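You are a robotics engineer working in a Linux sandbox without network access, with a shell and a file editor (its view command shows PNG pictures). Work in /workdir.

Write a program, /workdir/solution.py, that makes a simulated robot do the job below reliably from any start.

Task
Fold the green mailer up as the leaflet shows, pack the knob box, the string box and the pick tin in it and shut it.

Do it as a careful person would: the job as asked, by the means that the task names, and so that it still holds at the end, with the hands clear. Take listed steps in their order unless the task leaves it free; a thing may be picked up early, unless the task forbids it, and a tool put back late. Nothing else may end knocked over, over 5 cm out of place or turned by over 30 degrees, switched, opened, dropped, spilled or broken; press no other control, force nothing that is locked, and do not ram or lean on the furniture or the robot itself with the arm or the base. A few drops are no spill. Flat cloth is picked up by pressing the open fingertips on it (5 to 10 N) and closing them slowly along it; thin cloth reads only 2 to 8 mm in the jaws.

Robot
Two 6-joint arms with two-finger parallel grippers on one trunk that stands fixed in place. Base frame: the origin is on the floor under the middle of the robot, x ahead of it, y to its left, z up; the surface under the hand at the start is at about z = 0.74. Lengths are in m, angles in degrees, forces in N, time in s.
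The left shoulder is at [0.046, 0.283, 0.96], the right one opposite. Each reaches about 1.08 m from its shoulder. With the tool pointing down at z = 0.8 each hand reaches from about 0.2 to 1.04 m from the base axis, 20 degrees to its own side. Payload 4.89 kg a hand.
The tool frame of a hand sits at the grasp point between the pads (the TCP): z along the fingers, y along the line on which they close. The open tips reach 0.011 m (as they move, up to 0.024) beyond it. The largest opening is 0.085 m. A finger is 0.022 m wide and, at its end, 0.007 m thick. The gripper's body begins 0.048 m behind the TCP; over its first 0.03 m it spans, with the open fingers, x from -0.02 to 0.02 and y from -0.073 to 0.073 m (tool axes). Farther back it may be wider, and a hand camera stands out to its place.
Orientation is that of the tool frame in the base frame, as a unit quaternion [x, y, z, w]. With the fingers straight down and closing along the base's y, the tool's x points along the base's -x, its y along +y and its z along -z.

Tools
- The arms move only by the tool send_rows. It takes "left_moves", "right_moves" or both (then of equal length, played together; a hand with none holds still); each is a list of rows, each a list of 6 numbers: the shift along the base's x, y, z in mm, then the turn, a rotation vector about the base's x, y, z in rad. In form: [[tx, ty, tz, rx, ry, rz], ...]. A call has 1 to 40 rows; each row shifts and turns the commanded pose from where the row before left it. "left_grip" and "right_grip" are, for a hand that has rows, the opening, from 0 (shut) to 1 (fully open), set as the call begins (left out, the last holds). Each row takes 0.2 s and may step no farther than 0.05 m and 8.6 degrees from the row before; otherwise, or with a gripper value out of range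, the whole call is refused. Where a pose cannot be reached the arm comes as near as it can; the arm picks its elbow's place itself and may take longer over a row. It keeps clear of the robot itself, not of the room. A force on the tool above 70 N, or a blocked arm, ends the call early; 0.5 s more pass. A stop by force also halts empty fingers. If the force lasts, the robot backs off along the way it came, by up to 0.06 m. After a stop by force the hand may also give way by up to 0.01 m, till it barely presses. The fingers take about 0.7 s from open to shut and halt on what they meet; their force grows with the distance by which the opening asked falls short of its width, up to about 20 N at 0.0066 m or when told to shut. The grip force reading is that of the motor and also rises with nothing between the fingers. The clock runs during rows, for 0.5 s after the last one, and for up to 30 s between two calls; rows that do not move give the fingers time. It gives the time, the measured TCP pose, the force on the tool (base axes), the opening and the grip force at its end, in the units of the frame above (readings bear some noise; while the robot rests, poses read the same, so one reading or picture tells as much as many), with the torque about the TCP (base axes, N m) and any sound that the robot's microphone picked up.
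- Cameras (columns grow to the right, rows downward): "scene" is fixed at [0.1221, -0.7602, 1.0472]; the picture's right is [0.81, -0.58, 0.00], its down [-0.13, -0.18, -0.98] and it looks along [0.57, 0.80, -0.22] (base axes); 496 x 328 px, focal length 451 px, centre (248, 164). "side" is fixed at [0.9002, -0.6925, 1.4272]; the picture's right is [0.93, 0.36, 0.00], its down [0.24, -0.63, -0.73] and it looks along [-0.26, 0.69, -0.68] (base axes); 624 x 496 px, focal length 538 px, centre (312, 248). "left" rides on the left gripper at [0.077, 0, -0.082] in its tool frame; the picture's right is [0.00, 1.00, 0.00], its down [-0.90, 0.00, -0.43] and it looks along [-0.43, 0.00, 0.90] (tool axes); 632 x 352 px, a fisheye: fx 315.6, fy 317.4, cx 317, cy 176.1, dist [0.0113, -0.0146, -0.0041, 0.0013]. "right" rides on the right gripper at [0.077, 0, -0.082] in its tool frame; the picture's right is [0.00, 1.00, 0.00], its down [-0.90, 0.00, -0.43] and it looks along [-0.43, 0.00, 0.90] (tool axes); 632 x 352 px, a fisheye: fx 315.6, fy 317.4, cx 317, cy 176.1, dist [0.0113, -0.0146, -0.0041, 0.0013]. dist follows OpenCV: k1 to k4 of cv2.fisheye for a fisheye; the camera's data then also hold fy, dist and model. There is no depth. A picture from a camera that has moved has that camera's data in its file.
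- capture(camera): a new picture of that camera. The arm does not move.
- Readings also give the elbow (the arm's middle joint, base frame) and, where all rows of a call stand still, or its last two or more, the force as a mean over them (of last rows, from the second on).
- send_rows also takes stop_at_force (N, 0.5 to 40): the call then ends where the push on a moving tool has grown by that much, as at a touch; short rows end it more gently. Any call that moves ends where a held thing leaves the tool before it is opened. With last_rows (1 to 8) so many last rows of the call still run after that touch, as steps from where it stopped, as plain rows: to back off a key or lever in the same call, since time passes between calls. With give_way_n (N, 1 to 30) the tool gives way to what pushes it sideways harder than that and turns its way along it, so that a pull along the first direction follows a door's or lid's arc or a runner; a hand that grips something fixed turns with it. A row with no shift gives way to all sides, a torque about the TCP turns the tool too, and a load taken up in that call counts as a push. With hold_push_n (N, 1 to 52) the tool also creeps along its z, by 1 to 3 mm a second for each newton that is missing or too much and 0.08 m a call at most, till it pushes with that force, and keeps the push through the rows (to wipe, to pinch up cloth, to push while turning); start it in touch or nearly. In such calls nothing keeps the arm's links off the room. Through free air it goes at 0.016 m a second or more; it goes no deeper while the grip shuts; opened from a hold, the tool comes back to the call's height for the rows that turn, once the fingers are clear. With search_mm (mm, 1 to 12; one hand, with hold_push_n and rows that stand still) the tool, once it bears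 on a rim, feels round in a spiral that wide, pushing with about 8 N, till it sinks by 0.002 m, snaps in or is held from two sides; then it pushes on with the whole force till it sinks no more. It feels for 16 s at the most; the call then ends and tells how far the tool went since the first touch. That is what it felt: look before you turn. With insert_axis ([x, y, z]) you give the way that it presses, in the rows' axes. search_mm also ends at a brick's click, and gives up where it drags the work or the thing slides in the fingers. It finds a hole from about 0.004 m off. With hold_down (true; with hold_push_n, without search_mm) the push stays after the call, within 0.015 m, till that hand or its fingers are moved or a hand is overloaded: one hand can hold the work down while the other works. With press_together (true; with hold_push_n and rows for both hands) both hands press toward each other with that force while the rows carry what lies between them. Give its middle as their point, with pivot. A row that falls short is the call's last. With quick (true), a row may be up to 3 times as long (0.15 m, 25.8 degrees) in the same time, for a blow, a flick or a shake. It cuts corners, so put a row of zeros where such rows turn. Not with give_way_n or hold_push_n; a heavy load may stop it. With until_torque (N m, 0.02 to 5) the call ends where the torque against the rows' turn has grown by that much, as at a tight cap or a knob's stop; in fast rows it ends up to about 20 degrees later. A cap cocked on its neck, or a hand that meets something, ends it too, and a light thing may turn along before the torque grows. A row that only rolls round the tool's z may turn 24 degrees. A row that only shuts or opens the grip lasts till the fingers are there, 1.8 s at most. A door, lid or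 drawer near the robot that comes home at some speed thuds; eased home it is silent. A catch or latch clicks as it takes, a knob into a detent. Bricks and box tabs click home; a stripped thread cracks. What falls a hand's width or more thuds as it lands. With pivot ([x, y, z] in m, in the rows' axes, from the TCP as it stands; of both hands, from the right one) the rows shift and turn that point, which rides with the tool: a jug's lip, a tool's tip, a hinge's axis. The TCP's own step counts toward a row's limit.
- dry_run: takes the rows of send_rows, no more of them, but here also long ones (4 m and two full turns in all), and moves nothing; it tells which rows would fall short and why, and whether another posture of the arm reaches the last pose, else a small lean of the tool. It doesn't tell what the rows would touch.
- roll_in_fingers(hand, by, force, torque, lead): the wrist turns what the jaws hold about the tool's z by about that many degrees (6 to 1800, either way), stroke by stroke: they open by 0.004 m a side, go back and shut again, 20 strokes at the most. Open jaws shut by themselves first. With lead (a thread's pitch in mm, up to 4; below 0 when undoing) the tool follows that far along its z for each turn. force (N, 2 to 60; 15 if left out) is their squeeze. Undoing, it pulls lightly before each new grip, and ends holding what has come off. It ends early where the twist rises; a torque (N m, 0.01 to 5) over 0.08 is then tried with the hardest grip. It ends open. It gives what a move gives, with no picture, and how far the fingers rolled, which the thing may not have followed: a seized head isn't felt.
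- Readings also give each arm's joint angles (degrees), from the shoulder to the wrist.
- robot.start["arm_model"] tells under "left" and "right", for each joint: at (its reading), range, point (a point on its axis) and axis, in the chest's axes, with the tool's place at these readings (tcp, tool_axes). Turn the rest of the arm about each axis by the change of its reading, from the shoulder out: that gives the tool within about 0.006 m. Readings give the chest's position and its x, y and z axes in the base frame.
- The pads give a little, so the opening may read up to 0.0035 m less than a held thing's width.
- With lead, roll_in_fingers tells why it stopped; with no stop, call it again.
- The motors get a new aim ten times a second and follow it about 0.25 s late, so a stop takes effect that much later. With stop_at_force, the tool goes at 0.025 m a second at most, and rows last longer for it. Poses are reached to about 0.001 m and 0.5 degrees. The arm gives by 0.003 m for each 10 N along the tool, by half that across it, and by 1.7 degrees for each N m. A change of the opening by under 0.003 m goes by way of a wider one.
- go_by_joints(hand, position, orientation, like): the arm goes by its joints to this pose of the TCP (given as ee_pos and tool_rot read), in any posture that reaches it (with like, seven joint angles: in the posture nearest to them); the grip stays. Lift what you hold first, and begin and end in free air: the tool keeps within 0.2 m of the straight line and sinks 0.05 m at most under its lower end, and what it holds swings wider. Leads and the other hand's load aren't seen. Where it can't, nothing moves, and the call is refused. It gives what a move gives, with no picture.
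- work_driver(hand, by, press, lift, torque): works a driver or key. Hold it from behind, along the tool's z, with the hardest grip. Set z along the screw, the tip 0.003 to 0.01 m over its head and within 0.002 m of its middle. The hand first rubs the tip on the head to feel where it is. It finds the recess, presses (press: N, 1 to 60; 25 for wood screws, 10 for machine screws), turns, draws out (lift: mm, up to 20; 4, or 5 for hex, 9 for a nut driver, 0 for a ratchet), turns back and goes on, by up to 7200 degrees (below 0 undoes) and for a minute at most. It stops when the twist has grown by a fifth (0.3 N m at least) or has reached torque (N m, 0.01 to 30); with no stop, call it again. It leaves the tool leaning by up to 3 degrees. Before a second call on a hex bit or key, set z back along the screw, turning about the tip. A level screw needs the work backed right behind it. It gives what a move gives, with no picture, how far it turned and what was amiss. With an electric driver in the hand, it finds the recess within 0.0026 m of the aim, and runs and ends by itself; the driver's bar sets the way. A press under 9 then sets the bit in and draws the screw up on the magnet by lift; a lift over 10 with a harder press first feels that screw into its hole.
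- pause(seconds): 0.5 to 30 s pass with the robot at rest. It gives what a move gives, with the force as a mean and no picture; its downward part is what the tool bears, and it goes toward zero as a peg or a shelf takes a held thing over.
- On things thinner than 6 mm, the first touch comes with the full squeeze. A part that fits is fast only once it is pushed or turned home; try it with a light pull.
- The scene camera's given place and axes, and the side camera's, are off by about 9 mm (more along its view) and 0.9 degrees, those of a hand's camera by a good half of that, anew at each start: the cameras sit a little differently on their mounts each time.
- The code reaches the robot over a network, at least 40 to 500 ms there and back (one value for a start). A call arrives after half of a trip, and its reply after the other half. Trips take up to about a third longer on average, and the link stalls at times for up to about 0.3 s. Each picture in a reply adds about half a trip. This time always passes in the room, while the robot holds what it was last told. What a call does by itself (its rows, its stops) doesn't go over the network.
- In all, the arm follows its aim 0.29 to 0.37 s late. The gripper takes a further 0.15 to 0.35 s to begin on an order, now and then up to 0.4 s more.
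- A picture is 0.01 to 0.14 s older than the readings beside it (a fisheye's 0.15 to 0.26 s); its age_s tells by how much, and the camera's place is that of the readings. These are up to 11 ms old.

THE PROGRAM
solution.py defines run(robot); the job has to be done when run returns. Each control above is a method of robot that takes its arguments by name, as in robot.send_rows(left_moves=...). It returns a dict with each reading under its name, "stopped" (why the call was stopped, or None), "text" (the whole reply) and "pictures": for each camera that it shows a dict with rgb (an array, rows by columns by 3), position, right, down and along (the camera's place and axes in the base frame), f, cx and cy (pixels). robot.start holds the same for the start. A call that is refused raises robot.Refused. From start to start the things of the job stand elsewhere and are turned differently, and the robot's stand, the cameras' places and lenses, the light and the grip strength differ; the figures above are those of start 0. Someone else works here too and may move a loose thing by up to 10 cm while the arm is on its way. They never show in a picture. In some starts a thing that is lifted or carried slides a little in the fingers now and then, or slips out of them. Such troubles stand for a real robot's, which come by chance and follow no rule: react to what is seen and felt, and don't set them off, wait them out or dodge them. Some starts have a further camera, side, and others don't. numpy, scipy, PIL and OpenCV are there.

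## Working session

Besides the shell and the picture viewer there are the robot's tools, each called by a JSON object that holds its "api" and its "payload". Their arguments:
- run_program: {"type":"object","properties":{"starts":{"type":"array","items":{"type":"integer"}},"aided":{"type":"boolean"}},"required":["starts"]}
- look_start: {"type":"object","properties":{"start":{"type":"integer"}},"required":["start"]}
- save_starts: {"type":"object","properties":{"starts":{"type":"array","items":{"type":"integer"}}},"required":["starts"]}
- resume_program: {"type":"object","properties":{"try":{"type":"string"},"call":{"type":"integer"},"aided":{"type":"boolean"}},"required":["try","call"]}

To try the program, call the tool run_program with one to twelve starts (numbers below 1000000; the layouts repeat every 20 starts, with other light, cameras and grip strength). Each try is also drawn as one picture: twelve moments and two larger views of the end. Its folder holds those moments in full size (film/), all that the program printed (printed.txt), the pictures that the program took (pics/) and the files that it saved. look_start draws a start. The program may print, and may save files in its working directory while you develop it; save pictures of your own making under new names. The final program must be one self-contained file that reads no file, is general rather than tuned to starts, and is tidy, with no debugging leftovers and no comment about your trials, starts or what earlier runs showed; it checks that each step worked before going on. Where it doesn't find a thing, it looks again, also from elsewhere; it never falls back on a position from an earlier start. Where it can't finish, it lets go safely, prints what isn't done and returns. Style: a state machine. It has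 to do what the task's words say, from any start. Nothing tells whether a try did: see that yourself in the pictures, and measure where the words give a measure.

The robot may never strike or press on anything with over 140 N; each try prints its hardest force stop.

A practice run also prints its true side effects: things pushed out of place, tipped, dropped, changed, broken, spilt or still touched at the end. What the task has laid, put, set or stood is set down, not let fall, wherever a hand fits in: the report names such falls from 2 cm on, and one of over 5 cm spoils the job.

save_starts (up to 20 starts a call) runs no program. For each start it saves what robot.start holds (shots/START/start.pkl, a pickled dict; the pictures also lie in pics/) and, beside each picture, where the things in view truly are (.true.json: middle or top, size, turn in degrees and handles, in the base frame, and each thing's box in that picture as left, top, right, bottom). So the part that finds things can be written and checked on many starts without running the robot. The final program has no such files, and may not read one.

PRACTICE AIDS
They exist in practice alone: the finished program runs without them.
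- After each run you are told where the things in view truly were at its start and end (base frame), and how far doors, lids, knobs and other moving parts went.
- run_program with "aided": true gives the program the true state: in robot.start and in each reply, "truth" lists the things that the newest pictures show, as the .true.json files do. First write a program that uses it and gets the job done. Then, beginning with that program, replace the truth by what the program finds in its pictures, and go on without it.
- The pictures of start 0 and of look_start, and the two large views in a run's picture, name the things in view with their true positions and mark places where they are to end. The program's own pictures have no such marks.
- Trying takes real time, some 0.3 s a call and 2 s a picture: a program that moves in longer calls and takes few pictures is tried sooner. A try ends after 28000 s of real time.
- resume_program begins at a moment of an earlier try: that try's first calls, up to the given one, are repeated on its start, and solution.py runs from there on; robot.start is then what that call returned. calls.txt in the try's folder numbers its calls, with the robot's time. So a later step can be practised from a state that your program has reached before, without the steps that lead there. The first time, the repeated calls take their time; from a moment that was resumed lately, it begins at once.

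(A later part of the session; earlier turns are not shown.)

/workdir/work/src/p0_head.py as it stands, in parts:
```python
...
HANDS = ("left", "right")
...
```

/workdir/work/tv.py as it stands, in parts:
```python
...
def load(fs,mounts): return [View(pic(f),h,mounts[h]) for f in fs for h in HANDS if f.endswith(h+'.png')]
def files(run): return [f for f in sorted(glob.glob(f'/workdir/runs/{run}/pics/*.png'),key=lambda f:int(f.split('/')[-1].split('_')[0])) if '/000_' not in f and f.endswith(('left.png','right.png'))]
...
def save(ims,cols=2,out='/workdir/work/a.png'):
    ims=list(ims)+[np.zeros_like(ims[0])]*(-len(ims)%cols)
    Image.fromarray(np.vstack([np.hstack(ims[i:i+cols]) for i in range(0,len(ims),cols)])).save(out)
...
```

```bash
cd /workdir/work; cat mk.py tv.py; ls ../runs | tail -14; ls ../runs/044_start204 | head -30
```

```text
import sys,glob,zlib,base64,ast,argparse
p=argparse.ArgumentParser(); p.add_argument('--final',action='store_true'); p.add_argument('--resume',nargs=2); p.add_argument('--until',type=int,default=99); p.add_argument('--fails',type=int,default=99); p.add_argument('--extra'); a=p.parse_args()
s=''.join(open(f).read() for f in sorted(glob.glob('/workdir/work/src/p*.py')))
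if a.final: s=''.join(l for l in s.splitlines(True) if 'DEBUG' not in l)
else:
    r=None
    if a.resume: r=(int(a.resume[1]),base64.b64encode(zlib.compress(open(glob.glob(f'/workdir/runs/{a.resume[0]}/**/state_{a.resume[1]}.pkl',recursive=True)[0],'rb').read())).decode())
    s+=open('/workdir/work/dbg.py').read()+f'RESUME={r!r}\nUNTIL={a.until}\nFAILS={a.fails}\n'+(open(a.extra).read() if a.extra else '')
ast.parse(s); open('/workdir/solution.py','w').write(s)
import symtable,builtins
T=symtable.symtable(s,'s','exec'); known={x.get_name() for x in T.get_symbols() if x.is_assigned() or x.is_imported() or x.is_namespace()}|set(dir(builtins))|{'experiment'}
def walk(t):
    for x in t.get_symbols():
        if x.is_global() and x.get_name() not in known: print('UNDEFINED',x.get_name(),'in',t.get_name())
    for c in t.get_children(): walk(c)
walk(T)
import glob,json,time,sys,numpy as np,cv2
from PIL import Image
np.set_printoptions(precision=1,suppress=True,linewidth=200)
for f in sorted(glob.glob('/workdir/work/src/p[0-4]*.py')): exec(compile(open(f).read(),f,'exec'))
def pic(f):
    d=json.load(open(f.replace('.png','.json'))); d['rgb']=np.array(Image.open(f).convert('RGB')); return d
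def load(fs,mounts): return [View(pic(f),h,mounts[h]) for f in fs for h in HANDS if f.endswith(h+'.png')]
def files(run): return [f for f in sorted(glob.glob(f'/workdir/runs/{run}/pics/*.png'),key=lambda f:int(f.split('/')[-1].split('_')[0])) if '/000_' not in f and f.endswith(('left.png','right.png'))]
def draw(v,m,k=2):
    im=cv2.resize(v.rgb.clip(0,255).astype(np.uint8),None,fx=k,fy=k,interpolation=cv2.INTER_CUBIC)
    o,l,p,n=v.mailer_edges(m.frames())
    if len(o):
        s,ok=v.green_ends(p,n,2.5)
        for q,a,b in zip(p,s,ok): cv2.circle(im,tuple(np.rint((q+.5)*k-.5).astype(int)),1,(255,255,255) if b and abs(a)<1.5 else (255,0,255),-1)
    return im
def save(ims,cols=2,out='/workdir/work/a.png'):
    ims=list(ims)+[np.zeros_like(ims[0])]*(-len(ims)%cols)
    Image.fromarray(np.vstack([np.hstack(ims[i:i+cols]) for i in range(0,len(ims),cols)])).save(out)
DEBUG=[]
def truth(s):
    seen={}
    for f in glob.glob(f"/workdir/shots/{s%20}/pics/*.true.json"):
        for t in json.load(open(f))["things"]:
            if "yaw" in t and "centre" in t: seen[t["name"]]=np.array([t["centre"][0]*1000,t["centre"][1]*1000,t["yaw"]])
    return seen
import pickle,re
def state(run,n):
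    S=pickle.load(open(glob.glob(f'/workdir/runs/{run}/**/state_{n}.pkl',recursive=True)[0],'rb'))
    m=Mailer([0,0,0]); m.__dict__.update(S['mailer']); return m,S['d']['mounts']
def picof(run,call):
    L=[l.split()[:3] for l in open(f'/workdir/runs/{run}/log.txt') if re.match(r'\d+ PIC (left|right)',l)]
    h=[l[2] for l in L if int(l[0])==call][0]
    return [f for f in files(run) if f.endswith(h+'.png')][[int(l[0]) for l in L if l[2]==h].index(call)-len([l for l in L if l[2]==h])]
043_start118
043_start119
044_start201
044_start202
044_start203
044_start204
044_start205
044_start206
044_start209
044_start210
044_start211
044_start215
044_start216
044_start217
calls.txt
film
film.png
log.txt
pics
printed.txt
solution.py
state_0.pkl
state_10.pkl
state_11.pkl
state_120.pkl
state_142.pkl
state_154.pkl
state_50.pkl
state_59.pkl
state_88.pkl
```

```bash
cd /workdir/work; cat dbg.py | head -80; for s in 204 206 210; do echo == $s; awk '/raise the back/{p=1} p' ../runs/044_start$s/log.txt | cut -c1-230 | head -22; done
```

```text
# ======== development wrapper
import pickle,zlib,base64,time,re,traceback,sys
np.set_printoptions(precision=1,suppress=True,linewidth=250)
_L=open('log.txt','w'); _T={}; _N=[0,0.]
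def log(*a): print(*a,file=_L,flush=True)
_NM={'front wall':'front','back wall':'back','lid':'lid','tuck flap':'tuck'}
for _w,_s in (('left',-1),('right',1)):
    for _a,_b in (('lid wing','wing'),('front ear','front ear'),('back ear','back ear'),('outer wall','outer'),('wall top','top'),('inner wall','inner')): _NM[_w+' '+_a]=(_b,_s)
def _sh(k): return {'front':'F','back':'B','lid':'LID','tuck':'TF'}[k] if isinstance(k,str) else 'lr'[k[1]>0]+''.join(w[0] for w in k[0].split()).upper()
def _who(): return '/'.join([f.name+(str(f.lineno) if i==0 else '') for i,f in enumerate([f for f in traceback.extract_stack() if 'solution' in f.filename and f.name not in ('run','work_through','<lambda>','act','send','move','go','send_rows','_who','capture','_insp','shift','_go')])])
class _R:
    def __init__(s,r): s.r=r; s.Refused=r.Refused; s.start=r.start; s.job=None; s.old={}
    def send_rows(s,**k):
        r=s.r.send_rows(**k); _N[0]+=1; _N[1]=r['clock']; a=s.job.arms; a.reading=r
        ex=[l for l in r['text'].split('\n') if not l.startswith(('left','right','chest','clock','stops so'))]
        log(_N[0],_who(),*[f"{h[0].upper()}{a.tip(h)} F{a.force(h)} w{a.opening(h):.1f}" if h+'_moves' in k else (f"({h[0]}F{a.force(h)})" if h in s.job.holds else '') for h in HANDS],*[e[:150] for e in ex])
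        return r
    def capture(s,camera):
        r=s.r.capture(camera=camera); _N[0]+=1; ch=[]
        for k in list(_T): del _T[k]
        for t in r.get('truth',[]):
            n=t['name']
            if n[13:] in _NM:
                k=_NM[n[13:]]; _T[k]=t['now']
                if abs(t['now']-s.old.get(k,0))>1: s.old[k]=t['now']; ch.append(f"{_sh(k)}={t['now']}")
            elif n in ('green mailer','knob box','string box','pick tin'):
                _T[n]=np.r_[np.array(t['centre'])*1000,t['yaw'],t['tilt']]
                if abs(_T[n]-s.old.get(n,0)).max()>1.5: s.old[n]=_T[n]; ch.append(f"{n}{np.r_[unplaced(_T[n][:2],s.job.frame()),_T[n][2],wrap(t['yaw']-s.job.frame()[2]),t['tilt']]}")
        log(_N[0],'PIC',camera,*ch); return r
_fit=Mailer.fit; _S=[]
def _f(s,*a,**k): r=_fit(s,*a,**k); _S.append(round(float(r),2)); return r
Mailer.fit=_f; _oi=Workplace.inspect
def _insp(s,side,ranges=None,*a,**k):
    _S.clear()
    try: return _oi(s,side,ranges,*a,**k)
    finally:
        m=s.mailer; t=_T.get('green mailer')
        log('  SEE',_N[0],HAND_ON[side][0],_S,m.pose if t is None else np.r_[unplaced(t[:2],m.pose),wrap(t[3]-m.pose[2])],*[f"{_sh(k)}={v:.0f}"+(f"({_T[k]:.0f})" if k in _T else '') for k,v in m.folds.items() if k in (ranges or {}) or (abs(_T[k]-v)>2.5 if k in _T else k in ('front','back'))])
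Workplace.inspect=_insp
class _D(list):
    def append(s,x): log('   item score',x)
DEBUG=_D()
def _dump(job,i):
    d={k:v for k,v in job.__dict__.items() if k not in ('robot','arms','mailer','layout','items','holds')}
    pickle.dump(dict(i=i,d=d,sent=job.arms.sent,offset=job.arms.offset,reading={k:v for k,v in job.arms.reading.items() if k not in('pictures','truth','arm_model')},mailer=job.mailer and job.mailer.__dict__,
        layout=job.layout and (job.layout.corner,np.uint8(np.minimum(job.layout.room,250)),np.uint8(np.minimum(job.layout.headroom,250))),items={k.name:v for k,v in job.items.items()},holds={k:tuple(v) for k,v in job.holds.items()}),open(f'state_{_N[0]}.pkl','wb'))
def run(robot):
    global STATES
    R=_R(robot); i0=0
    global RESUME
    if robot.start.get('clock',9)<1: RESUME=None
    if RESUME:
        S=pickle.loads(zlib.decompress(base64.b64decode(RESUME[1]))); _N[0]=RESUME[0]; R.start=S['reading']
    job=R.job=Job(R)
    if RESUME:
        i0=S['i']; job.__dict__.update(S['d']); job.arms.sent=S['sent']; job.arms.offset=S['offset']; job.mailer=Mailer([0,0,0]); job.mailer.__dict__.update(S['mailer'])
        job.layout=L=Layout.__new__(Layout); L.plan=Plan([]); L.corner=S['layout'][0]; L.room,L.headroom=map(np.float32,S['layout'][1:])
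        job.items={k:S['items'][k.name] for k in ITEMS}; job.holds={k:Hold(*v) for k,v in S['holds'].items()}
        if 'experiment' in globals(): return experiment(job,robot)
    class Stop(Exception): pass
    fails=[0]
    def wrapped(i,st):
        def act(job):
            _dump(job,i); log('==',_N[0],f'{_N[1]:.0f}s',st.goal,job.attempt)
            if i>=UNTIL or fails[0]>=FAILS: raise Stop
            try: return st.action(job)
            except StepFailed as e:
                log('!! FAIL',e); fails[0]+=not any(w in str(e) for w in('missed','left the fingers')); raise
        return st._replace(action=act)
    STATES=tuple(wrapped(i,s) for i,s in enumerate(STATES))
    try: print('undone',[s.goal for s in work_through(job,i0)][:1])
    except Stop: print('stop')
== 204
== 120 229s raise the back wall 0
121 raise_back1310/steady/hold/release/press L[-25.8 143.2   3.9] F[ 0.1  2.7 19.4] w0.0 
122 raise_back1310/steady/hold/release/press L[-25.9 143.1   4.1] F[ 3.   3.5 10.6] w0.0 
123 raise_back1310/steady/hold/release L[-28.1 139.8  69.7] F[-0.3 -0.2  0.1] w0.0 
124 raise_back1310/steady/hold L[-14.3  -9.5  20.9] F[ 0.1  0.1 -0.6] w0.0 
125 raise_back1310/steady/hold/settle L[-14.8  -5.4   5.8] F[ 1.1 -1.2  3.8] w0.0 
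126 raise_back1310/steady/hold/press L[-14.8  -5.4   5.5] F[-0.8 -1.2  8. ] w0.0 
127 raise_back1310/steady/hold/press L[-15.   -5.5   5.1] F[-3.6 -3.2 20. ] w0.0 
128 raise_back1310/steady/hold/press L[-15.   -5.6   5. ] F[-4.4 -2.7 30.9] w0.0 
129 raise_back1310/steady/hold/press L[-15.   -5.5   4.9] F[-0.5 -1.8 34.7] w0.0 
130 raise_back1310/steady/hold/press L[-15.   -5.5   4.9] F[-0.4 -1.9 37.1] w0.0 
131 PIC right green mailer[ -1.2  -2.  741.    0.8   0. ]
  SEE 131 r [0.85, 0.91, 0.87] [-0.2 -1.   0.7] B=-0(-0)
132 raise_back1312 (lF[-1.2 -4.7 37.6]) R[ -0.1 276.2  23. ] F[-0.4  0.4 -0.5] w0.1
133 raise_back1313 (lF[-2.  -4.1 37.5]) R[  0.   64.4 161.3] F[-0.6 -0.4  0.5] w0.1
134 raise_back1313 (lF[-1.8 -3.9 37.4]) R[  0.   64.4 161.3] F[ 0.2 -0.1  0.1] w0.1
135 raise_back1314 (lF[-1.7 -3.9 37.4]) R[ -2.  172.8 117.4] F[0.1 0.4 0.1] w0.1
136 raise_back1315 (lF[-1.6 -4.2 36.7]) R[ -0.3 216.4 132.9] F[-0.8  0.5 -0.6] w0.1
137 raise_back1316 (lF[-0.1 -1.3 36.7]) R[211.2  25.4 138.2] F[-0.   0.6  0.3] w0.1
138 raise_back1317/inspect/settle (lF[-0.5 -1.9 37.1]) R[188.3 -26.8 125.5] F[-0.4 -0.3  0.1] w0.1
139 PIC right
  SEE 139 r [0.89, 0.88, 0.79] [-0.5 -1.   0.7] B=11(-0)
== 206
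== 159 332s raise the back wall 0
160 raise_back1310/steady/hold/release/press L[-23.6 142.3   4.1] F[ 1.2  4.3 18.8] w0.2 
161 raise_back1310/steady/hold/release/press L[-24.  142.1   4.3] F[ 4.   2.6 10.9] w0.2 
162 raise_back1310/steady/hold/release L[-25.9 141.8  70.7] F[-0.1 -0.1  0.5] w0.2 
163 raise_back1310/steady/hold L[-13.5  -7.7  14.8] F[ 0.2  0.1 -0.5] w0.2 
164 raise_back1310/steady/hold/settle L[-14.5  -7.4   6.6] F[-0.3  0.1  0.6] w0.2 
165 raise_back1310/steady/hold/press L[-14.5  -7.6   5.7] F[0.  1.  4.6] w0.2 
166 raise_back1310/steady/hold/press L[-14.5  -7.9   5.3] F[-3.3 -4.6 17.9] w0.2 
167 raise_back1310/steady/hold/press L[-14.5  -7.8   5.2] F[-2.4 -1.8 29. ] w0.2 
168 raise_back1310/steady/hold/press L[-14.5  -7.8   5.1] F[-0.5 -3.5 36.8] w0.2 
169 PIC right
  SEE 169 r [0.84, 0.87, 0.87] [1.5 0.3 0.8] B=-0(-0)
170 raise_back1312 (lF[ 0.8 -4.3 37.2]) R[ -2.2 281.1  28.2] F[ 0.6 -0.8  0. ] w0.0
171 raise_back1313 (lF[-0.6 -3.1 36.8]) R[ -2.2  65.5 164.8] F[ 0.5 -0.1  0.5] w0.0
172 raise_back1313 (lF[-0.2 -3.1 36.9]) R[ -2.2  65.5 164.7] F[-0.3 -0.1  0.1] w0.0
173 raise_back1314 (lF[-0.4 -3.4 36.6]) R[ -1.3 175.3 119.3] F[0.  0.3 0.1] w0.0
174 raise_back1315 (lF[ 0.5 -3.5 36.4]) R[ -1.8 221.2 135. ] F[-0.2  0.4  1.1] w0.0
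175 raise_back1316 (lF[ 0.  -2.7 36.2]) R[206.6  31.4 139.9] F[ 0.   0.2 -0.6] w0.0
176 raise_back1317/inspect/settle (lF[-0.3 -3.1 36.4]) R[189.4 -30.4 127.1] F[-0.2 -0.3  0.3] w0.0
177 PIC right B=6.4
  SEE 177 r [0.86, 0.85, 0.78] [ 1.1 -0.3  0.9] B=16(6)
!! FAIL the back wall did not come off the table
== 210
== 131 233s raise the back wall 0
132 raise_back1310/steady/hold/release/press L[-23.5 142.4   3.9] F[ 2.5  1.6 17.3] w0.0 
133 raise_back1310/steady/hold/release/press L[-23.7 141.9   4. ] F[1.1 3.6 8.7] w0.0 
134 raise_back1310/steady/hold/release L[-22.4 139.8  72.5] F[-0.1 -0.1  0.5] w0.0 
135 raise_back1310/steady/hold L[-17.   -8.   16.2] F[ 0.2  0.1 -0.1] w0.0 
136 raise_back1310/steady/hold/settle L[-14.7  -8.1   6.2] F[-1.2 -0.9  2.8] w0.0 
137 raise_back1310/steady/hold/press L[-14.5  -7.8   5.6] F[-2.2 -1.8  6.8] w0.0 
138 raise_back1310/steady/hold/press L[-14.4  -7.8   5.3] F[-3.1 -2.2 16.5] w0.0 
139 raise_back1310/steady/hold/press L[-14.2  -7.8   5. ] F[-3.1 -2.  29.5] w0.0 
140 raise_back1310/steady/hold/press L[-14.2  -7.9   5. ] F[-0.  -3.1 35.7] w0.0 
141 PIC right
  SEE 141 r [0.89, 0.89, 0.87] [1.3 0.5 1. ] B=-0(-0)
142 raise_back1312 (lF[ 0.7 -3.6 35. ]) R[ -0.3 278.6  25.6] F[-1.   0.4  0.2] w0.0
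143 raise_back1313 (lF[ 0.4 -3.2 35.2]) R[ -0.2  64.4 163.1] F[0.4 1.2 0. ] w0.0
144 raise_back1313 (lF[ 0.  -2.9 35.6]) R[ -0.1  64.4 163. ] F[ 0.2 -0.3 -0.1] w0.0
145 raise_back1314 (lF[ 0.1 -3.1 35.9]) R[  0.1 172.5 118.9] F[0.1 0.3 0. ] w0.0
146 raise_back1315 (lF[ 0.3 -2.4 36.4]) R[  1.1 217.2 134.3] F[ 0.4 -0.4 -0.2] w0.0
147 raise_back1316 (lF[-0.3 -2.5 35.7]) R[210.1  27.1 139.3] F[-0.3  0.2 -0.2] w0.0
148 raise_back1317/inspect/settle (lF[-0.2 -2.8 35.7]) R[189.9 -29.8 125.9] F[ 0.1 -0.4  0. ] w0.0
149 PIC right B=1.5
  SEE 149 r [0.89, 0.89, 0.82] [0.9 0.3 1.1] B=10(2)
!! FAIL the back wall did not come off the table
```

```bash
cd /workdir/work; cat src/p0_head.py src/p1_model.py
```

```text
"""Fold the green mailer, pack the three parts in it and shut it.

Lengths are in mm, angles in degrees and forces in N. "Table" coordinates are the base frame
with z = 0 on the table top. "Mailer" coordinates have their origin under the middle of the
mailer's floor, x along its long side and y toward the lid.
"""
from collections import namedtuple

import cv2
import numpy as np
from scipy import ndimage
from scipy.spatial.transform import Rotation

TABLE_TOP = np.array([0.0, 0.0, 740.0])
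UP = (0, 0, 1)
HANDS = ("left", "right")


class StepFailed(Exception):
    """A step did not have the effect that it should have had."""


def unit(v):
    v = np.asarray(v, float)
    return v / (np.linalg.norm(v, axis=-1, keepdims=True) + 1e-12)


def heading(angle):
    return np.stack([np.cos(np.radians(angle)), np.sin(np.radians(angle))], -1)


def wrap(angle):
    return (angle + 180) % 360 - 180


def placed(points, pose):
    """Plane points of a frame at pose (x, y, yaw), in the coordinates of that pose."""
    return np.asarray(points, float) @ heading([pose[2], pose[2] + 90]) + pose[:2]


def unplaced(points, pose):
    return (np.asarray(points, float) - pose[:2]) @ heading([pose[2], pose[2] + 90]).T


# ---------------------------------------------------------------- the mailer's shape

CARD = 3.0
Panel = namedtuple("Panel", "name parent hinge outward outline")


def _panels():
    def across(half):
        return half + [(-x, y) for x, y in reversed(half)]

    notch = [(11.2 * np.cos(a), -112.2 + 11.2 * np.sin(a)) for a in np.radians([0, 25, 50, 75])]
    panels = [
        Panel("floor", None, None, None, across([(98.3, -51.6), (98.3, 51.6)])),
        Panel("front", "floor", (0, -51.6), (0, -1),
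              across(notch[::-1] + [(95, -112.2), (95, -51.6)])),
        Panel("back", "floor", (0, 51.6), (0, 1), across([(95, 51.6), (95, 112.5)])),
        Panel("lid", "back", (0, 112.5), (0, 1), across([(87.1, 112.5), (87.1, 212.3)])),
        Panel("tuck", "lid", (0, 212.3), (0, 1),
              across([(82.3, 212.3), (82.3, 247), (79.7, 256.5), (73, 264), (63, 267)])),
    ]
    ear = [(95, 53.7), (142, 56), (142, 94.4), (117, 109), (95, 110)]
    wing = [(87.1, 115.5), (102, 119.4), (119, 131.3), (139, 157.2), (139, 187.3), (87.1, 206.2)]
    for s in (1, -1):
        for name, parent, outline in (
            ("front ear", "front", [(x, -y) for x, y in reversed(ear)]),
            ("back ear", "back", ear),
            ("wing", "lid", wing),
            ("outer", "floor", [(98.3, -52.5), (159.6, -52.5), (159.6, 52.5), (98.3, 52.5)]),
            ("top", ("outer", s), [(159.6, -48.6), (166.2, -48.6), (166.2, 48.6), (159.6, 48.6)]),
            ("inner", ("top", s), [(166.2, -48.6), (225.6, -45.6), (225.6, 45.6), (166.2, 48.6)]),
        ):
            panels.append(Panel((name, s), parent, (s * outline[0][0], 0), (s, 0),
                                [(s * x, y) for x, y in outline][::s]))
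    return panels


class Shape:
    """The blank as hinged panels, with points spaced along every panel's edges."""

    CELL, REACH = 0.5, 300

    def __init__(self):
        self.panels = _panels()
        self.index = {p.name: i for i, p in enumerate(self.panels)}
        self.chart = np.full((int(2 * self.REACH / self.CELL),) * 2, 255, np.uint8)
        points, normals, owners = [], [], []
        for i, panel in enumerate(self.panels):
            corners = np.array(panel.outline, float)
            cv2.fillPoly(self.chart, [np.rint((corners + self.REACH) / self.CELL).astype(np.int32)], i)
            for a, b in zip(corners, np.roll(corners, -1, 0)):
                n = max(1, int(np.linalg.norm(b - a) / 6))
                points += [a + (b - a) * (k + 1) / (n + 1) for k in range(n)]
                normals += [unit([b[1] - a[1], a[0] - b[0]])] * n
                owners += [i] * n
        self.points, self.normals, self.owner = map(np.array, (points, normals, owners))
        self.cut = self.panel_at(self.points + self.normals) == 255

    def panel_at(self, points):
        cell = np.clip(np.rint((points + self.REACH) / self.CELL), 0, len(self.chart) - 1).astype(int)
        return self.chart[cell[..., 1], cell[..., 0]]

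    def borne_by(self, names):
        """Indices of the named panels and of all that hang on them."""
        names = set(names)
        for panel in self.panels:
            if panel.parent in names:
                names.add(panel.name)
        return [self.index[name] for name in names]

    def frames(self, pose, folds):
        """Axes and origin of each panel's middle plane in table coordinates."""
        axes = [Rotation.from_euler("z", pose[2], degrees=True).as_matrix()]
        origins = [np.array([pose[0], pose[1], CARD / 2])]
        for panel in self.panels[1:]:
            k, (ox, oy) = self.index[panel.parent], panel.outward
            turn = cv2.Rodrigues(np.radians(folds.get(panel.name, 0.0)) * np.array([oy, -ox, 0.0]))[0]
            hinge = np.array([*panel.hinge, 0.0])
            origins.append(origins[k] + axes[k] @ (hinge - turn @ hinge))
            axes.append(axes[k] @ turn)
        return np.array(axes), np.array(origins)

    def hits(self, frames, eye, targets):
        """For each panel and target: the part of the way from the eye at which the ray meets it."""
        axes, origins = frames
        start = np.einsum("pij,pi->pj", axes, eye - origins)[:, None]
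        way = (targets - eye) @ axes
        part = -start[..., 2] / np.where(abs(way[..., 2]) < 1e-9, 1e-9, way[..., 2])
        met = self.panel_at(start[..., :2] + part[..., None] * way[..., :2])
        return np.where((met == np.arange(len(axes))[:, None]) & (part > 0), part, np.inf)

    def edges(self, frames, eye):
        """Edge points at which green should end as seen from the eye.

        Gives their panels, their places in those panels' frames, and the directions away
        from the green and along the edge.
        """
        axes, origins = frames[0][self.owner], frames[1][self.owner]
        middle = origins + np.einsum("nij,nj->ni", axes[:, :, :2], self.points)
        outward = np.einsum("nij,nj->ni", axes[:, :, :2], self.normals)
        sight = unit(eye - middle)
        face = axes[:, :, 2] * np.sign(np.sum(axes[:, :, 2] * sight, 1))[:, None]
        aside = unit(np.cross(np.cross(face, outward), sight))
        aside *= np.sign(np.sum(aside * outward, 1))[:, None]
        point = middle + CARD / 2 * np.where(self.cut[:, None], face, aside)
        distance = np.linalg.norm(eye - point, axis=1)
        inside = self.hits(frames, eye, point - 2 * aside)
        inside[self.owner, np.arange(len(point))] = np.inf
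        outside = self.hits(frames, eye, point + 5 * aside).min(0)
        in_view = np.minimum(inside.min(0), outside) > 1 - 4 / distance
        cut_shows = self.cut & (CARD * np.sum(outward * sight, 1) / distance > 0.006)
        keep = in_view & (np.isinf(outside) | cut_shows)
        local = np.einsum("nij,ni->nj", axes, point - origins)
        return self.owner[keep], local[keep], aside[keep], np.cross(face, outward)[keep]


SHAPE = Shape()
```

```bash
cd /workdir/work; ls ../runs/044_start204/film; for s in 204 206 210 201 203 205 209 211 215 216 217; do echo == $s; awk '/bend the tuck/{p=1} /fold up the back/{p=0} p' ../runs/044_start$s/log.txt | grep -E "PIC.*=|FAIL|stop" | cut -c1-150 | tr '\n' ';' ; echo; done; for s in 100 101 102 103 104 105 106 107 108 109 110 111 112 113 114 115 116 117 118 119; do for d in ../runs/04[0-3]_start$s; do [ -f $d/log.txt ] && { echo -n "$d: "; awk '/raise the back/{p=1} /fold up the back/{p=0} p' $d/log.txt | grep -E "PIC.*=|FAIL|stop" | sed 's/green mailer[^]]*]//; s/the back wall.*//' | cut -c1-80 | tr '\n' ';' ; echo; }; done; done
```

```text
00_0s.png
01_25s.png
02_51s.png
03_73s.png
04_91s.png
05_112s.png
06_141s.png
07_171s.png
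08_201s.png
09_238s.png
10_307s.png
11_344s.png
== 204
113 PIC right TF=23.8;120 PIC right TF=44.0;!! FAIL the back wall did not come off the table;!! FAIL the back wall did not come off the table;163 PIC right LID=22.8;!! FAIL the back wall did not come off the table;
== 206
151 PIC right TF=24.3;159 PIC right TF=44.2;177 PIC right B=6.4;!! FAIL the back wall did not come off the table;189 PIC right LID=19.2;!! FAIL the back wall did not come off the table;201 PIC right LID=24.6;!! FAIL the back wall did not come off the table;
== 210
125 PIC right TF=24.5;131 PIC right TF=44.7;149 PIC right B=1.5;!! FAIL the back wall did not come off the table;!! FAIL the back wall did not come off the table;!! FAIL the back wall did not come off the table;
== 201
118 PIC right TF=23.9;125 PIC right TF=44.3;143 PIC right B=28.9 LID=9.9;
== 203
140 PIC right TF=24.9;147 PIC right TF=45.2;166 PIC right B=24.0 LID=17.0;
== 205
129 PIC right green mailer[ -1.2  -0.8 742.    0.6   0. ] TF=26.3;136 PIC right TF=45.0;154 PIC right B=30.4 LID=7.7;
== 209
141 PIC right TF=25.4;148 PIC right TF=43.4;167 PIC right B=24.4 LID=17.7;
== 211
123 PIC right TF=24.6;129 PIC right TF=45.8;148 PIC right B=24.5 LID=15.6;
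== 215
117 PIC right TF=23.5;124 PIC right TF=44.1;143 PIC right B=27.0 LID=13.0;
== 216
110 PIC right TF=24.6;117 PIC right TF=44.2;136 PIC right B=28.0 LID=11.7;
== 217
150 PIC right TF=25.6;156 PIC right TF=45.5;174 PIC right B=28.9 LID=10.3;
../runs/040_start100: 149 PIC right B=32.0;
../runs/041_start100: 163 PIC right B=32.2;
../runs/042_start100: !! FAIL ;!! FAIL ;181 PIC right B=32.5;
../runs/043_start100: 160 PIC right B=29.9 LID=8.6;
../runs/041_start101: 137 PIC right B=33.0;
../runs/040_start102: !! FAIL ;172 PIC right B=31.6;
../runs/041_start102: 159 PIC right B=31.7;
../runs/042_start102: !! FAIL ;!! FAIL ;201 PIC right B=28.1 LID=10.1;
../runs/043_start102: 172 PIC right B=24.4 LID=17.1;
../runs/040_start103: 161 PIC right B=30.9;
../runs/041_start103: 157 PIC right B=31.4 LID=3.8;
../runs/041_start104: 155 PIC right B=32.1;
../runs/042_start105: !! FAIL ;167 PIC right B=31.1;
../runs/043_start105: 149 PIC right B=29.2 LID=10.9;
../runs/041_start106: !! FAIL ;177 PIC right B=32.1;
../runs/042_start106: !! FAIL ;179 PIC right B=30.8;
../runs/043_start106: 187 PIC right B=25.9 LID=15.0;
../runs/041_start107: 133 PIC right B=31.4;
../runs/042_start107: 156 PIC right B=30.3;
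../runs/043_start107: 152 PIC right B=30.8 LID=6.0;
../runs/042_start108: 
../runs/043_start108: 143 PIC right B=27.5 LID=11.9;
../runs/040_start109: 165 PIC right B=31.7;
../runs/041_start109: 164 PIC right B=31.7;
../runs/041_start110: 127 PIC right B=32.4;
../runs/041_start111: 145 PIC right B=32.7;
../runs/040_start112: 168 PIC right B=31.5;
../runs/041_start112: 168 PIC right B=31.5;
../runs/042_start112: 164 PIC right B=33.1;
../runs/043_start112: 178 PIC right B=26.5 LID=14.5;
../runs/042_start113: !! FAIL ;!! FAIL ;!! FAIL ;
../runs/043_start113: 150 PIC right B=28.8 LID=9.9;
../runs/040_start114: 119 PIC right B=31.7;
../runs/041_start114: !! FAIL ;!! FAIL ;152 PIC right B=31.5;
../runs/042_start114: 121 PIC right B=30.5;
../runs/043_start114: 129 PIC right B=27.9 LID=11.6;
../runs/042_start115: 154 PIC right B=33.1;
../runs/042_start116: 144 PIC right B=32.9;
../runs/042_start117: !! FAIL ;183 PIC right B=32.4;
../runs/043_start117: 179 PIC right B=27.9 LID=11.8;
../runs/043_start118: 176 PIC right B=29.3 LID=9.5;
../runs/043_start119: 155 PIC right B=27.0 LID=13.8;
```

View /workdir/runs/044_start204/film.png

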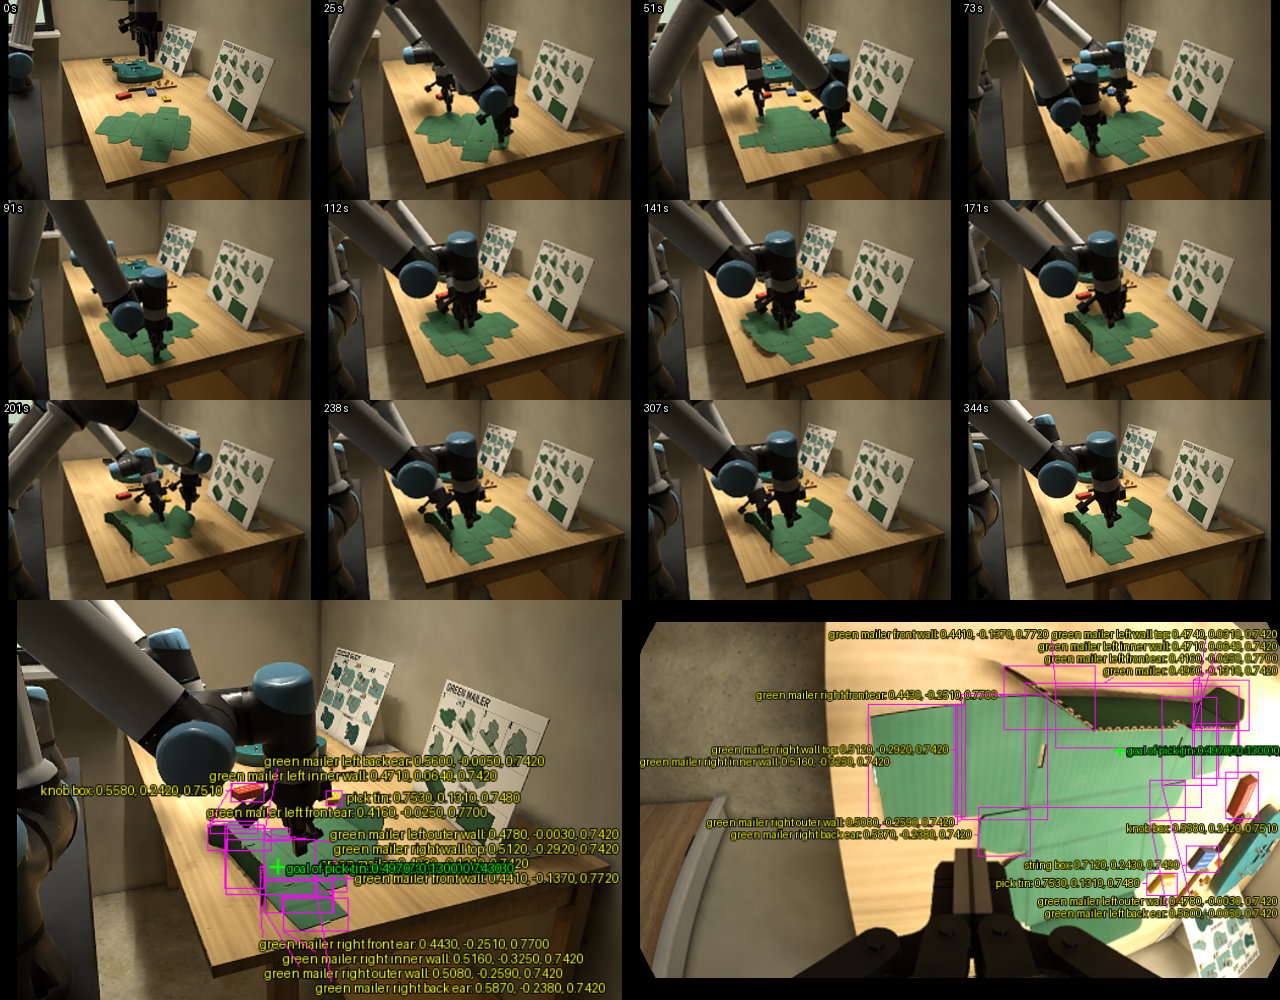

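```bash
cd /workdir/work; cat src/p3_table.py; grep -E "item score|FAIL" ../runs/044_start202/log.txt
```

```text
# ---------------------------------------------------------------- seeing the table

class Plan:
    """A top view of the table, put together from several views."""

    CELL, CORNER, SIZE = 4.0, np.array([80.0, -720.0]), (280, 340)

    def __init__(self, views):
        self.views = views
        self.grid = self.CORNER + self.CELL * np.dstack(np.meshgrid(*map(np.arange, self.SIZE)))

    def layers(self, images, height=0.0):
        """Each view's image laid on the plane at that height, and where that view is clear."""
        points = np.dstack([self.grid, np.full(self.grid.shape[:2], height)])
        pixels = [view.project(points) for view in self.views]
        return (np.array([sample(np.float32(image), p) for image, p in zip(images, pixels)]),
                np.array([sample(view.clear, p) > 0.99 for view, p in zip(self.views, pixels)]))

    def share(self, masks, height=0.0):
        values, clear = self.layers(masks, height)
        return np.float32((values * clear).sum(0) / np.maximum(clear.sum(0), 1))

    def at(self, image, points):
        return sample(image, (points - self.CORNER) / self.CELL)

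    def find_blank(self):
        """Pose of the flat blank and how well its outline covers the green there (0 to 1)."""
        green = 2 * self.share([view.green for view in self.views], CARD) - 1
        reach = int(SHAPE.REACH / self.CELL)
        offsets = self.CELL * np.dstack(np.meshgrid(*[np.arange(-reach, reach + 1)] * 2))
        results = []
        for yaw in range(-180, 180, 3):
            inside = SHAPE.panel_at(unplaced(offsets, (0, 0, yaw))) != 255
            match = cv2.filter2D(green, -1, np.float32(inside / inside.sum()))
            _, best, _, (column, row) = cv2.minMaxLoc(match)
            results.append((best, *self.grid[row, column], yaw))
        best = max(results)
        return np.array(best[1:]), best[0]

    def rise(self):
        """Slope toward brighter wood, as far as most views agree on it."""
        warmth, clear = self.layers([np.log(np.maximum(2 * v.rgb[..., 0] - v.rgb[..., 2], 30))
                                     for v in self.views])
        hidden = ~ndimage.binary_erosion(clear, np.ones((1, 5, 5)))
        return np.dstack([np.ma.median(np.ma.array(ndimage.gaussian_filter(
            warmth, (0, 1, 1), order), mask=hidden), 0).filled(0) for order in ((0, 0, 1), (0, 1, 0))])

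    def find_corner(self, pose):
        """Pose of the table's near right corner (x away from the robot, y to its left)."""
        rise = np.float32(self.rise())
        steps = np.arange(-800, 600, self.CELL)
        offsets = np.dstack(np.meshgrid(steps, steps))
        results = []
        for yaw in range(-80, 81):
            frame = np.array([*pose[:2], yaw])
            inward = np.clip(self.at(rise, placed(offsets, frame))
                             @ heading([yaw, yaw + 90]).T, -0.06, 0.06)
            score = sum(ndimage.uniform_filter1d(inward[..., k], 151, k, origin=-75) for k in (0, 1))
            least = unplaced(placed(SHAPE.points, pose), frame).min(0)
            _, best, _, (column, row) = cv2.minMaxLoc(score * np.all(offsets < least + 40, -1))
            results.append((best, *placed(offsets[row, column], frame), yaw))
        return np.array(max(results)[1:])

    def bare_wood(self):
        masks = []
        for view in self.views:
            red, blue = view.tint()
            palest = np.where(view.rgb[..., 0] > 245, 0.42, 0.24)
            masks.append((abs(red) < 0.22) & (blue - red < palest) & (blue > -0.3)
                         & (view.rgb[..., 0] > 0.45 * view.wood[0]))
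        wood = self.layers(masks)[0].sum(0)
        pictured = self.layers([np.ones_like(mask) for mask in masks])[0].sum(0)
        return (wood > 0.3 * pictured) & (np.linalg.norm(self.rise(), axis=-1) < 0.05)

    def find_item(self, item):
        """Pose of the item where most of its colour shows, or None."""
        colour = self.share([item.colour(*view.tint()) for view in self.views], item.height * 0.8)
        spot = ndimage.gaussian_filter(colour, 4) - 1.5 * ndimage.gaussian_filter(colour, 12)
        for _ in range(3):
            _, best, _, (column, row) = cv2.minMaxLoc(spot)
            pose = fit_item(item, self.views, self.grid[row, column]) if best > 0.04 else None
            if pose is not None:
                return pose
            cv2.circle(spot, (column, row), 10, 0, -1)
        return None


Item = namedtuple("Item", "name length width height colour")
STRING_BOX = Item("string box", 78, 46, 18, lambda red, blue: (blue > 0.55) & (red < -0.25))
PICK_TIN = Item("pick tin", 60, 40, 17, lambda red, blue: (blue < -0.22) & (abs(red + 0.05) < 0.17))
KNOB_BOX = Item("knob box", 74, 44, 22, lambda red, blue: (red > 0.2) & (blue > 0.05))
ITEMS = (STRING_BOX, PICK_TIN, KNOB_BOX)


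def lattice(x0, x1, y0, y1, step=8):
    return np.array([(x, y) for x in np.linspace(x0, x1, 2 + int((x1 - x0) / step))
                     for y in np.linspace(y0, y1, 2 + int((y1 - y0) / step))])


def footprint(item, pose, margin=0):
    x, y = item.length / 2 + margin, item.width / 2 + margin
    return placed(lattice(-x, x, -y, y), pose)


def fit_item(item, views, near):
    """Pose of an item lying flat near a place, from its outline in the views; None if it isn't."""
    sides = np.repeat([(1, 0), (-1, 0), (0, 1), (0, -1)], 7, 0)
    size = np.array([item.length, item.width]) / 2
    rim = (sides + sides[:, ::-1] * np.tile(np.linspace(-0.75, 0.75, 7), 4)[:, None]) * size
    corner = np.asarray(near) - 90
    patch = np.dstack([*np.meshgrid(*(corner[:, None] + np.arange(181))),
                       np.full((181, 181), item.height)])
    seen = []
    for view in views:
        pixels = view.project(patch)
        clear = sample(view.clear, pixels)
        if clear[60:120, 60:120].mean() > 0.6:
            colour = sample(np.float32(item.colour(*view.tint())), pixels)
            seen.append((view.eye(), np.dstack([np.log(sample(view.rgb, pixels) + 20), colour, clear])))

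    def scores(shifts, yaw):
        total = weight = 1e-6
        outward = placed(sides, (0, 0, yaw))
        top = placed(rim, (*near, yaw)) + shifts[:, None]
        for eye, image in seen:
            facing = np.sum((eye[:2] - top) * outward, -1, keepdims=True) > 0
            edge = top + facing * (eye[:2] - top) * item.height / eye[2] - corner
            inner, outer = sample(image, edge - 2 * outward), sample(image, edge + 2 * outward)
            contrast = np.tanh(np.linalg.norm((inner - outer)[..., :3], axis=-1) / 0.5)
            beyond = sample(image, edge + 4 * outward)[..., 3]
            total = total + np.sum(contrast * (1 - 0.7 * beyond) * outer[..., 4], 1)
            weight = weight + np.sum(0.75 * outer[..., 4] + 0.25, 1)
        return total / weight

    if not seen:
        return None
    best = (0, 0, 0, 0)
    for span, step, turns in ((20, 2.5, range(0, 180, 6)), (2.5, 0.8, range(-5, 6))):
        shifts, results = lattice(-span, span, -span, span, step) + best[1:3], []
        for yaw in best[3] + np.array(turns):
            score = scores(shifts, yaw)
            results.append((score.max(), *shifts[score.argmax()], yaw))
        best = max(results)
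    pose = np.array([*(near + np.array(best[1:3])), best[3]])
    coloured = max(sample(image, footprint(item, pose, -2) - corner)[:, 3].mean() for _, image in seen)
    DEBUG.append((round(float(best[0]), 2), round(float(coloured), 2)))
    return pose if best[0] > 0.35 and best[0] + coloured / 2 > 0.75 else None
   item score (0.56, 0.35)
   item score (0.38, 0.31)
   item score (0.29, 0.48)
   item score (0.33, 0.25)
   item score (0.36, 0.27)
   item score (0.7, 0.85)
!! FAIL the string box is not to be seen
   item score (0.53, 0.29)
   item score (0.37, 0.35)
   item score (0.3, 0.32)
   item score (0.22, 0.53)
   item score (0.75, 0.72)
!! FAIL the string box is not to be seen
   item score (0.51, 0.28)
   item score (0.45, 0.36)
   item score (0.25, 0.1)
   item score (0.42, 0.34)
   item score (0.72, 0.47)
!! FAIL the string box is not to be seen
```

```bash
cd /workdir/work; cat > t1.py <<'E'
from tv import *
fs=files('044_start202'); print(len(fs))
V=load(fs[:6],{h:np.zeros(6) for h in HANDS})
save([v.rgb.clip(0,255).astype(np.uint8) for v in V])
E
python t1.py
```

```text
18
```

View /workdir/work/a.png

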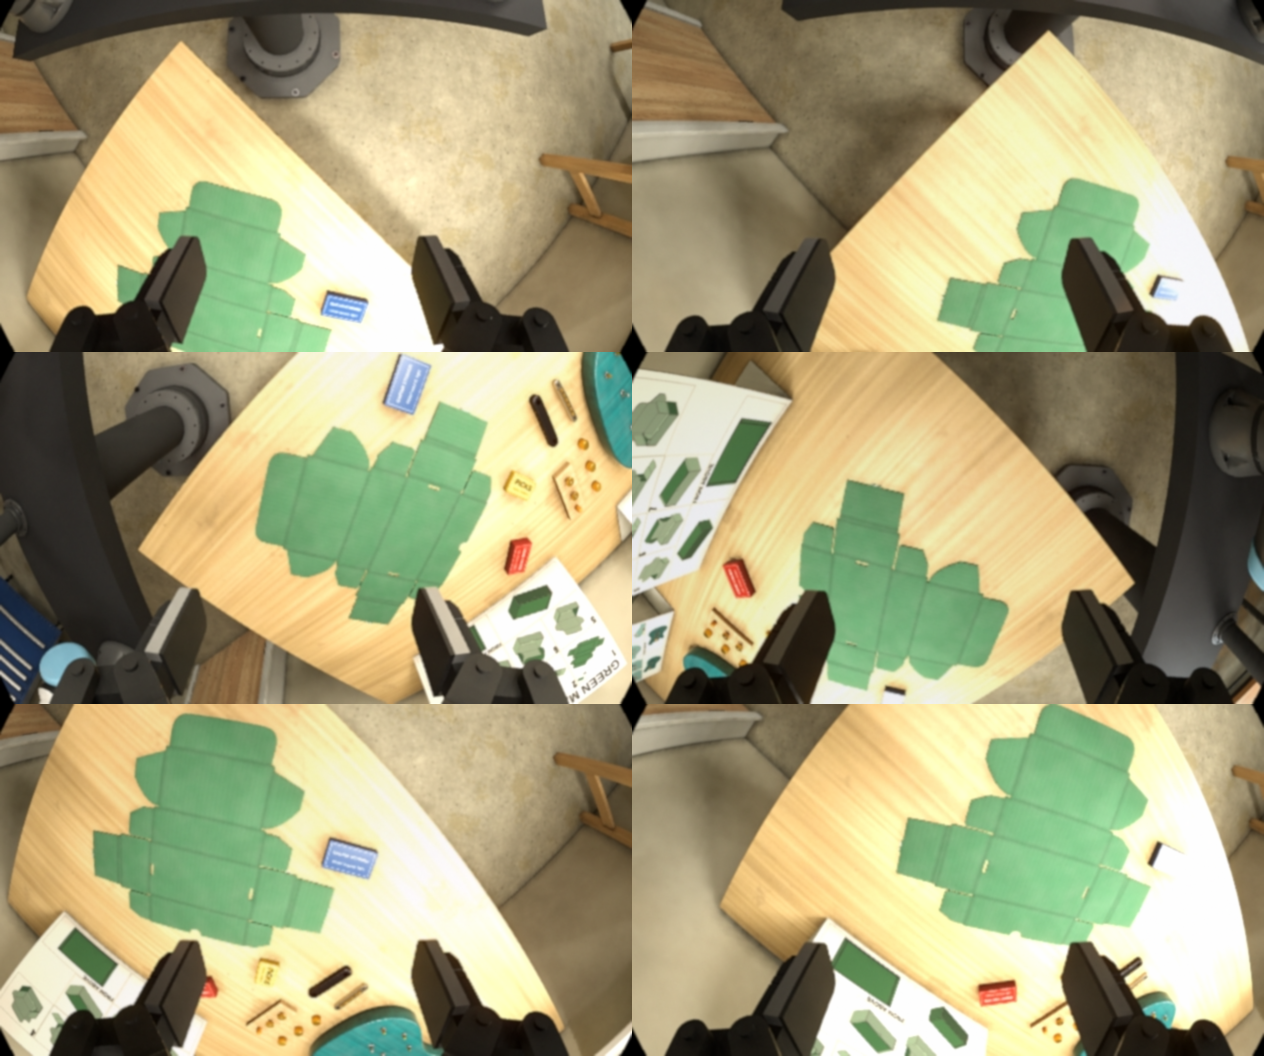

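```bash
cd /workdir/work; sed -n 1,75p src/p2_vision.py; ls ../shots | tr '\n' ' '; ls ../runs | sed 's/.*start//' | sort -n | uniq | tr '\n' ' '
```

```text
# ---------------------------------------------------------------- pictures

def sample(image, pixels):
    """Image values at an array of (column, row) places; zero outside the image."""
    flat = np.ascontiguousarray(pixels, np.float32).reshape(len(pixels), -1, 2)
    values = cv2.remap(image, flat, None, cv2.INTER_LINEAR)
    return values.reshape(pixels.shape[:-1] + image.shape[2:])


def disc(size):
    return cv2.getStructuringElement(cv2.MORPH_ELLIPSE, (size, size))


class View:
    """One picture of a hand camera. `mount` corrects the camera's stated place and axes."""

    def __init__(self, picture, hand, mount):
        self.hand, self.mount = hand, mount
        self.place = np.array(picture["position"]) * 1000 - TABLE_TOP
        self.axes = np.array([picture["right"], picture["down"], picture["along"]], float)
        self.focal = np.array([picture["f"], picture["fy"]])
        self.centre = np.array([picture["cx"], picture["cy"]])
        self.lens = np.r_[picture["dist"][::-1], 1]
        self.rgb = cv2.GaussianBlur(np.asarray(picture["rgb"], np.float32), (0, 0), 0.6)
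        r, g, b = cv2.split(self.rgb)
        other = np.maximum(r, b)
        self.green = np.clip(((g - other) / (g + other + 16) - 0.03) / 0.07, 0, 1)
        warm = (r > g) & (g > 1.2 * b) & (r > 90) & (r < 250)
        self.wood = np.median(self.rgb[warm], 0) if warm.any() else np.array([220, 180, 120.0])
        self.card = g - np.float32(self.wood[1] / self.wood[0]) * r
        dark = np.uint8((np.maximum(g, other) < 75) & (self.green < 0.3) & (b < r + 12) & (r < 2 * g + 8))
        self.robot = cv2.dilate(cv2.morphologyEx(dark, cv2.MORPH_OPEN, disc(11)), disc(9))
        self.clear = np.pad(1 - self.robot[4:-4, 4:-4], 4).astype(np.float32)

    def tint(self):
        """Log ratios of red and of blue to green, less those of the table's wood."""
        level = np.log((self.rgb + 10) / np.float32(self.wood + 10))
        return level[..., 0] - level[..., 1], level[..., 2] - level[..., 1]

    def eye(self):
        return self.place + self.mount[:3] @ self.axes

    def project(self, points):
        axes = cv2.Rodrigues(np.radians(self.mount[3:]))[0] @ self.axes
        q = (points - self.eye()) @ axes.T
        angle = np.arctan2(np.hypot(q[..., 0], q[..., 1]), q[..., 2])
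        radius = angle * np.polyval(self.lens, np.minimum(angle, 1.4) ** 2)
        return self.centre + self.focal * unit(q[..., :2]) * radius[..., None]

    def mailer_edges(self, frames, without=()):
        """Visible edge points: panels, places in them, pixels and outward pixel directions."""
        owner, local, aside, along = SHAPE.edges(frames, self.eye())
        points = on_panels(frames, owner, local)
        pixels = self.project(points)
        normals = unit(self.project(points + along) - pixels)[:, ::-1] * [1, -1]
        normals *= np.sign(np.sum(normals * (self.project(points + aside) - pixels), 1))[:, None]
        keep = (sample(self.clear, pixels) > 0.99) & ~np.isin(owner, without)
        return owner[keep], local[keep], pixels[keep], normals[keep]

    def green_ends(self, pixels, normals, span):
        """How far along each normal the green ends, and whether it does so within the span."""
        steps = np.arange(-span - 2, span + 2.1, 0.5)
        line = pixels[:, None] + normals[:, None] * steps[:, None]
        card, green, clear = (sample(image, line) for image in (self.card, self.green, self.clear))
        steps = steps[4:-4]
        drop = np.maximum(card[:, 2:-6] - card[:, 6:-2], 0)
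        valid = (green[:, :-8] > 0.6) & (green[:, 8:] < 0.5) & (clear[:, 8:] > 0.99)
        merit = drop * valid * np.exp(-(steps / span) ** 2)
        weight = drop ** 2 * (abs(steps - steps[merit.argmax(1), None]) <= 1.5) + 1e-9
        return (weight * steps).sum(1) / weight.sum(1), merit.max(1) > 1.5


def on_panels(frames, owner, local):
0 1 10 11 12 13 14 15 16 17 18 19 2 3 4 5 6 7 8 9 0 14 100 101 102 103 104 105 106 107 108 109 110 111 112 113 114 115 116 117 118 119 201 202 203 204 205 206 209 210 211 215 216 217 
```

{"api": "save_starts", "payload": {"starts": [302,322,342,362,382,301,303,304,305,306,307,308,309,310,311,312,313,314,315,316]}}

```text
shots/302: start.pkl, pics/000_scene.true.json, pics/000_right.true.json, pics/000_left.true.json, pics/000_side.true.json
shots/322: start.pkl, pics/000_scene.true.json, pics/000_right.true.json, pics/000_left.true.json, pics/000_side.true.json
shots/342: start.pkl, pics/000_scene.true.json, pics/000_right.true.json, pics/000_left.true.json, pics/000_side.true.json
shots/362: start.pkl, pics/000_scene.true.json, pics/000_right.true.json, pics/000_left.true.json, pics/000_side.true.json
shots/382: start.pkl, pics/000_scene.true.json, pics/000_right.true.json, pics/000_left.true.json, pics/000_side.true.json
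shots/301: start.pkl, pics/000_scene.true.json, pics/000_right.true.json, pics/000_left.true.json, pics/000_side.true.json
shots/303: start.pkl, pics/000_scene.true.json, pics/000_right.true.json, pics/000_left.true.json, pics/000_side.true.json
shots/304: start.pkl, pics/000_scene.true.json, pics/000_right.true.json, pics/000_left.true.json, pics/000_side.true.json
shots/305: start.pkl, pics/000_scene.true.json, pics/000_right.true.json, pics/000_left.true.json, pics/000_side.true.json
shots/306: start.pkl, pics/000_scene.true.json, pics/000_right.true.json, pics/000_left.true.json, pics/000_side.true.json
shots/307: start.pkl, pics/000_scene.true.json, pics/000_right.true.json, pics/000_left.true.json, pics/000_side.true.json
shots/308: start.pkl, pics/000_scene.true.json, pics/000_right.true.json, pics/000_left.true.json, pics/000_side.true.json
shots/309: start.pkl, pics/000_scene.true.json, pics/000_right.true.json, pics/000_left.true.json, pics/000_side.true.json
shots/310: start.pkl, pics/000_scene.true.json, pics/000_right.true.json, pics/000_left.true.json, pics/000_side.true.json
shots/311: start.pkl, pics/000_scene.true.json, pics/000_right.true.json, pics/000_left.true.json, pics/000_side.true.json
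shots/312: start.pkl, pics/000_scene.true.json, pics/000_right.true.json, pics/000_left.true.json, pics/000_side.true.json
shots/313: start.pkl, pics/000_scene.true.json, pics/000_right.true.json, pics/000_left.true.json, pics/000_side.true.json
shots/314: start.pkl, pics/000_scene.true.json, pics/000_right.true.json, pics/000_left.true.json, pics/000_side.true.json
shots/315: start.pkl, pics/000_scene.true.json, pics/000_right.true.json, pics/000_left.true.json, pics/000_side.true.json
shots/316: start.pkl, pics/000_scene.true.json, pics/000_right.true.json, pics/000_left.true.json, pics/000_side.true.json
```

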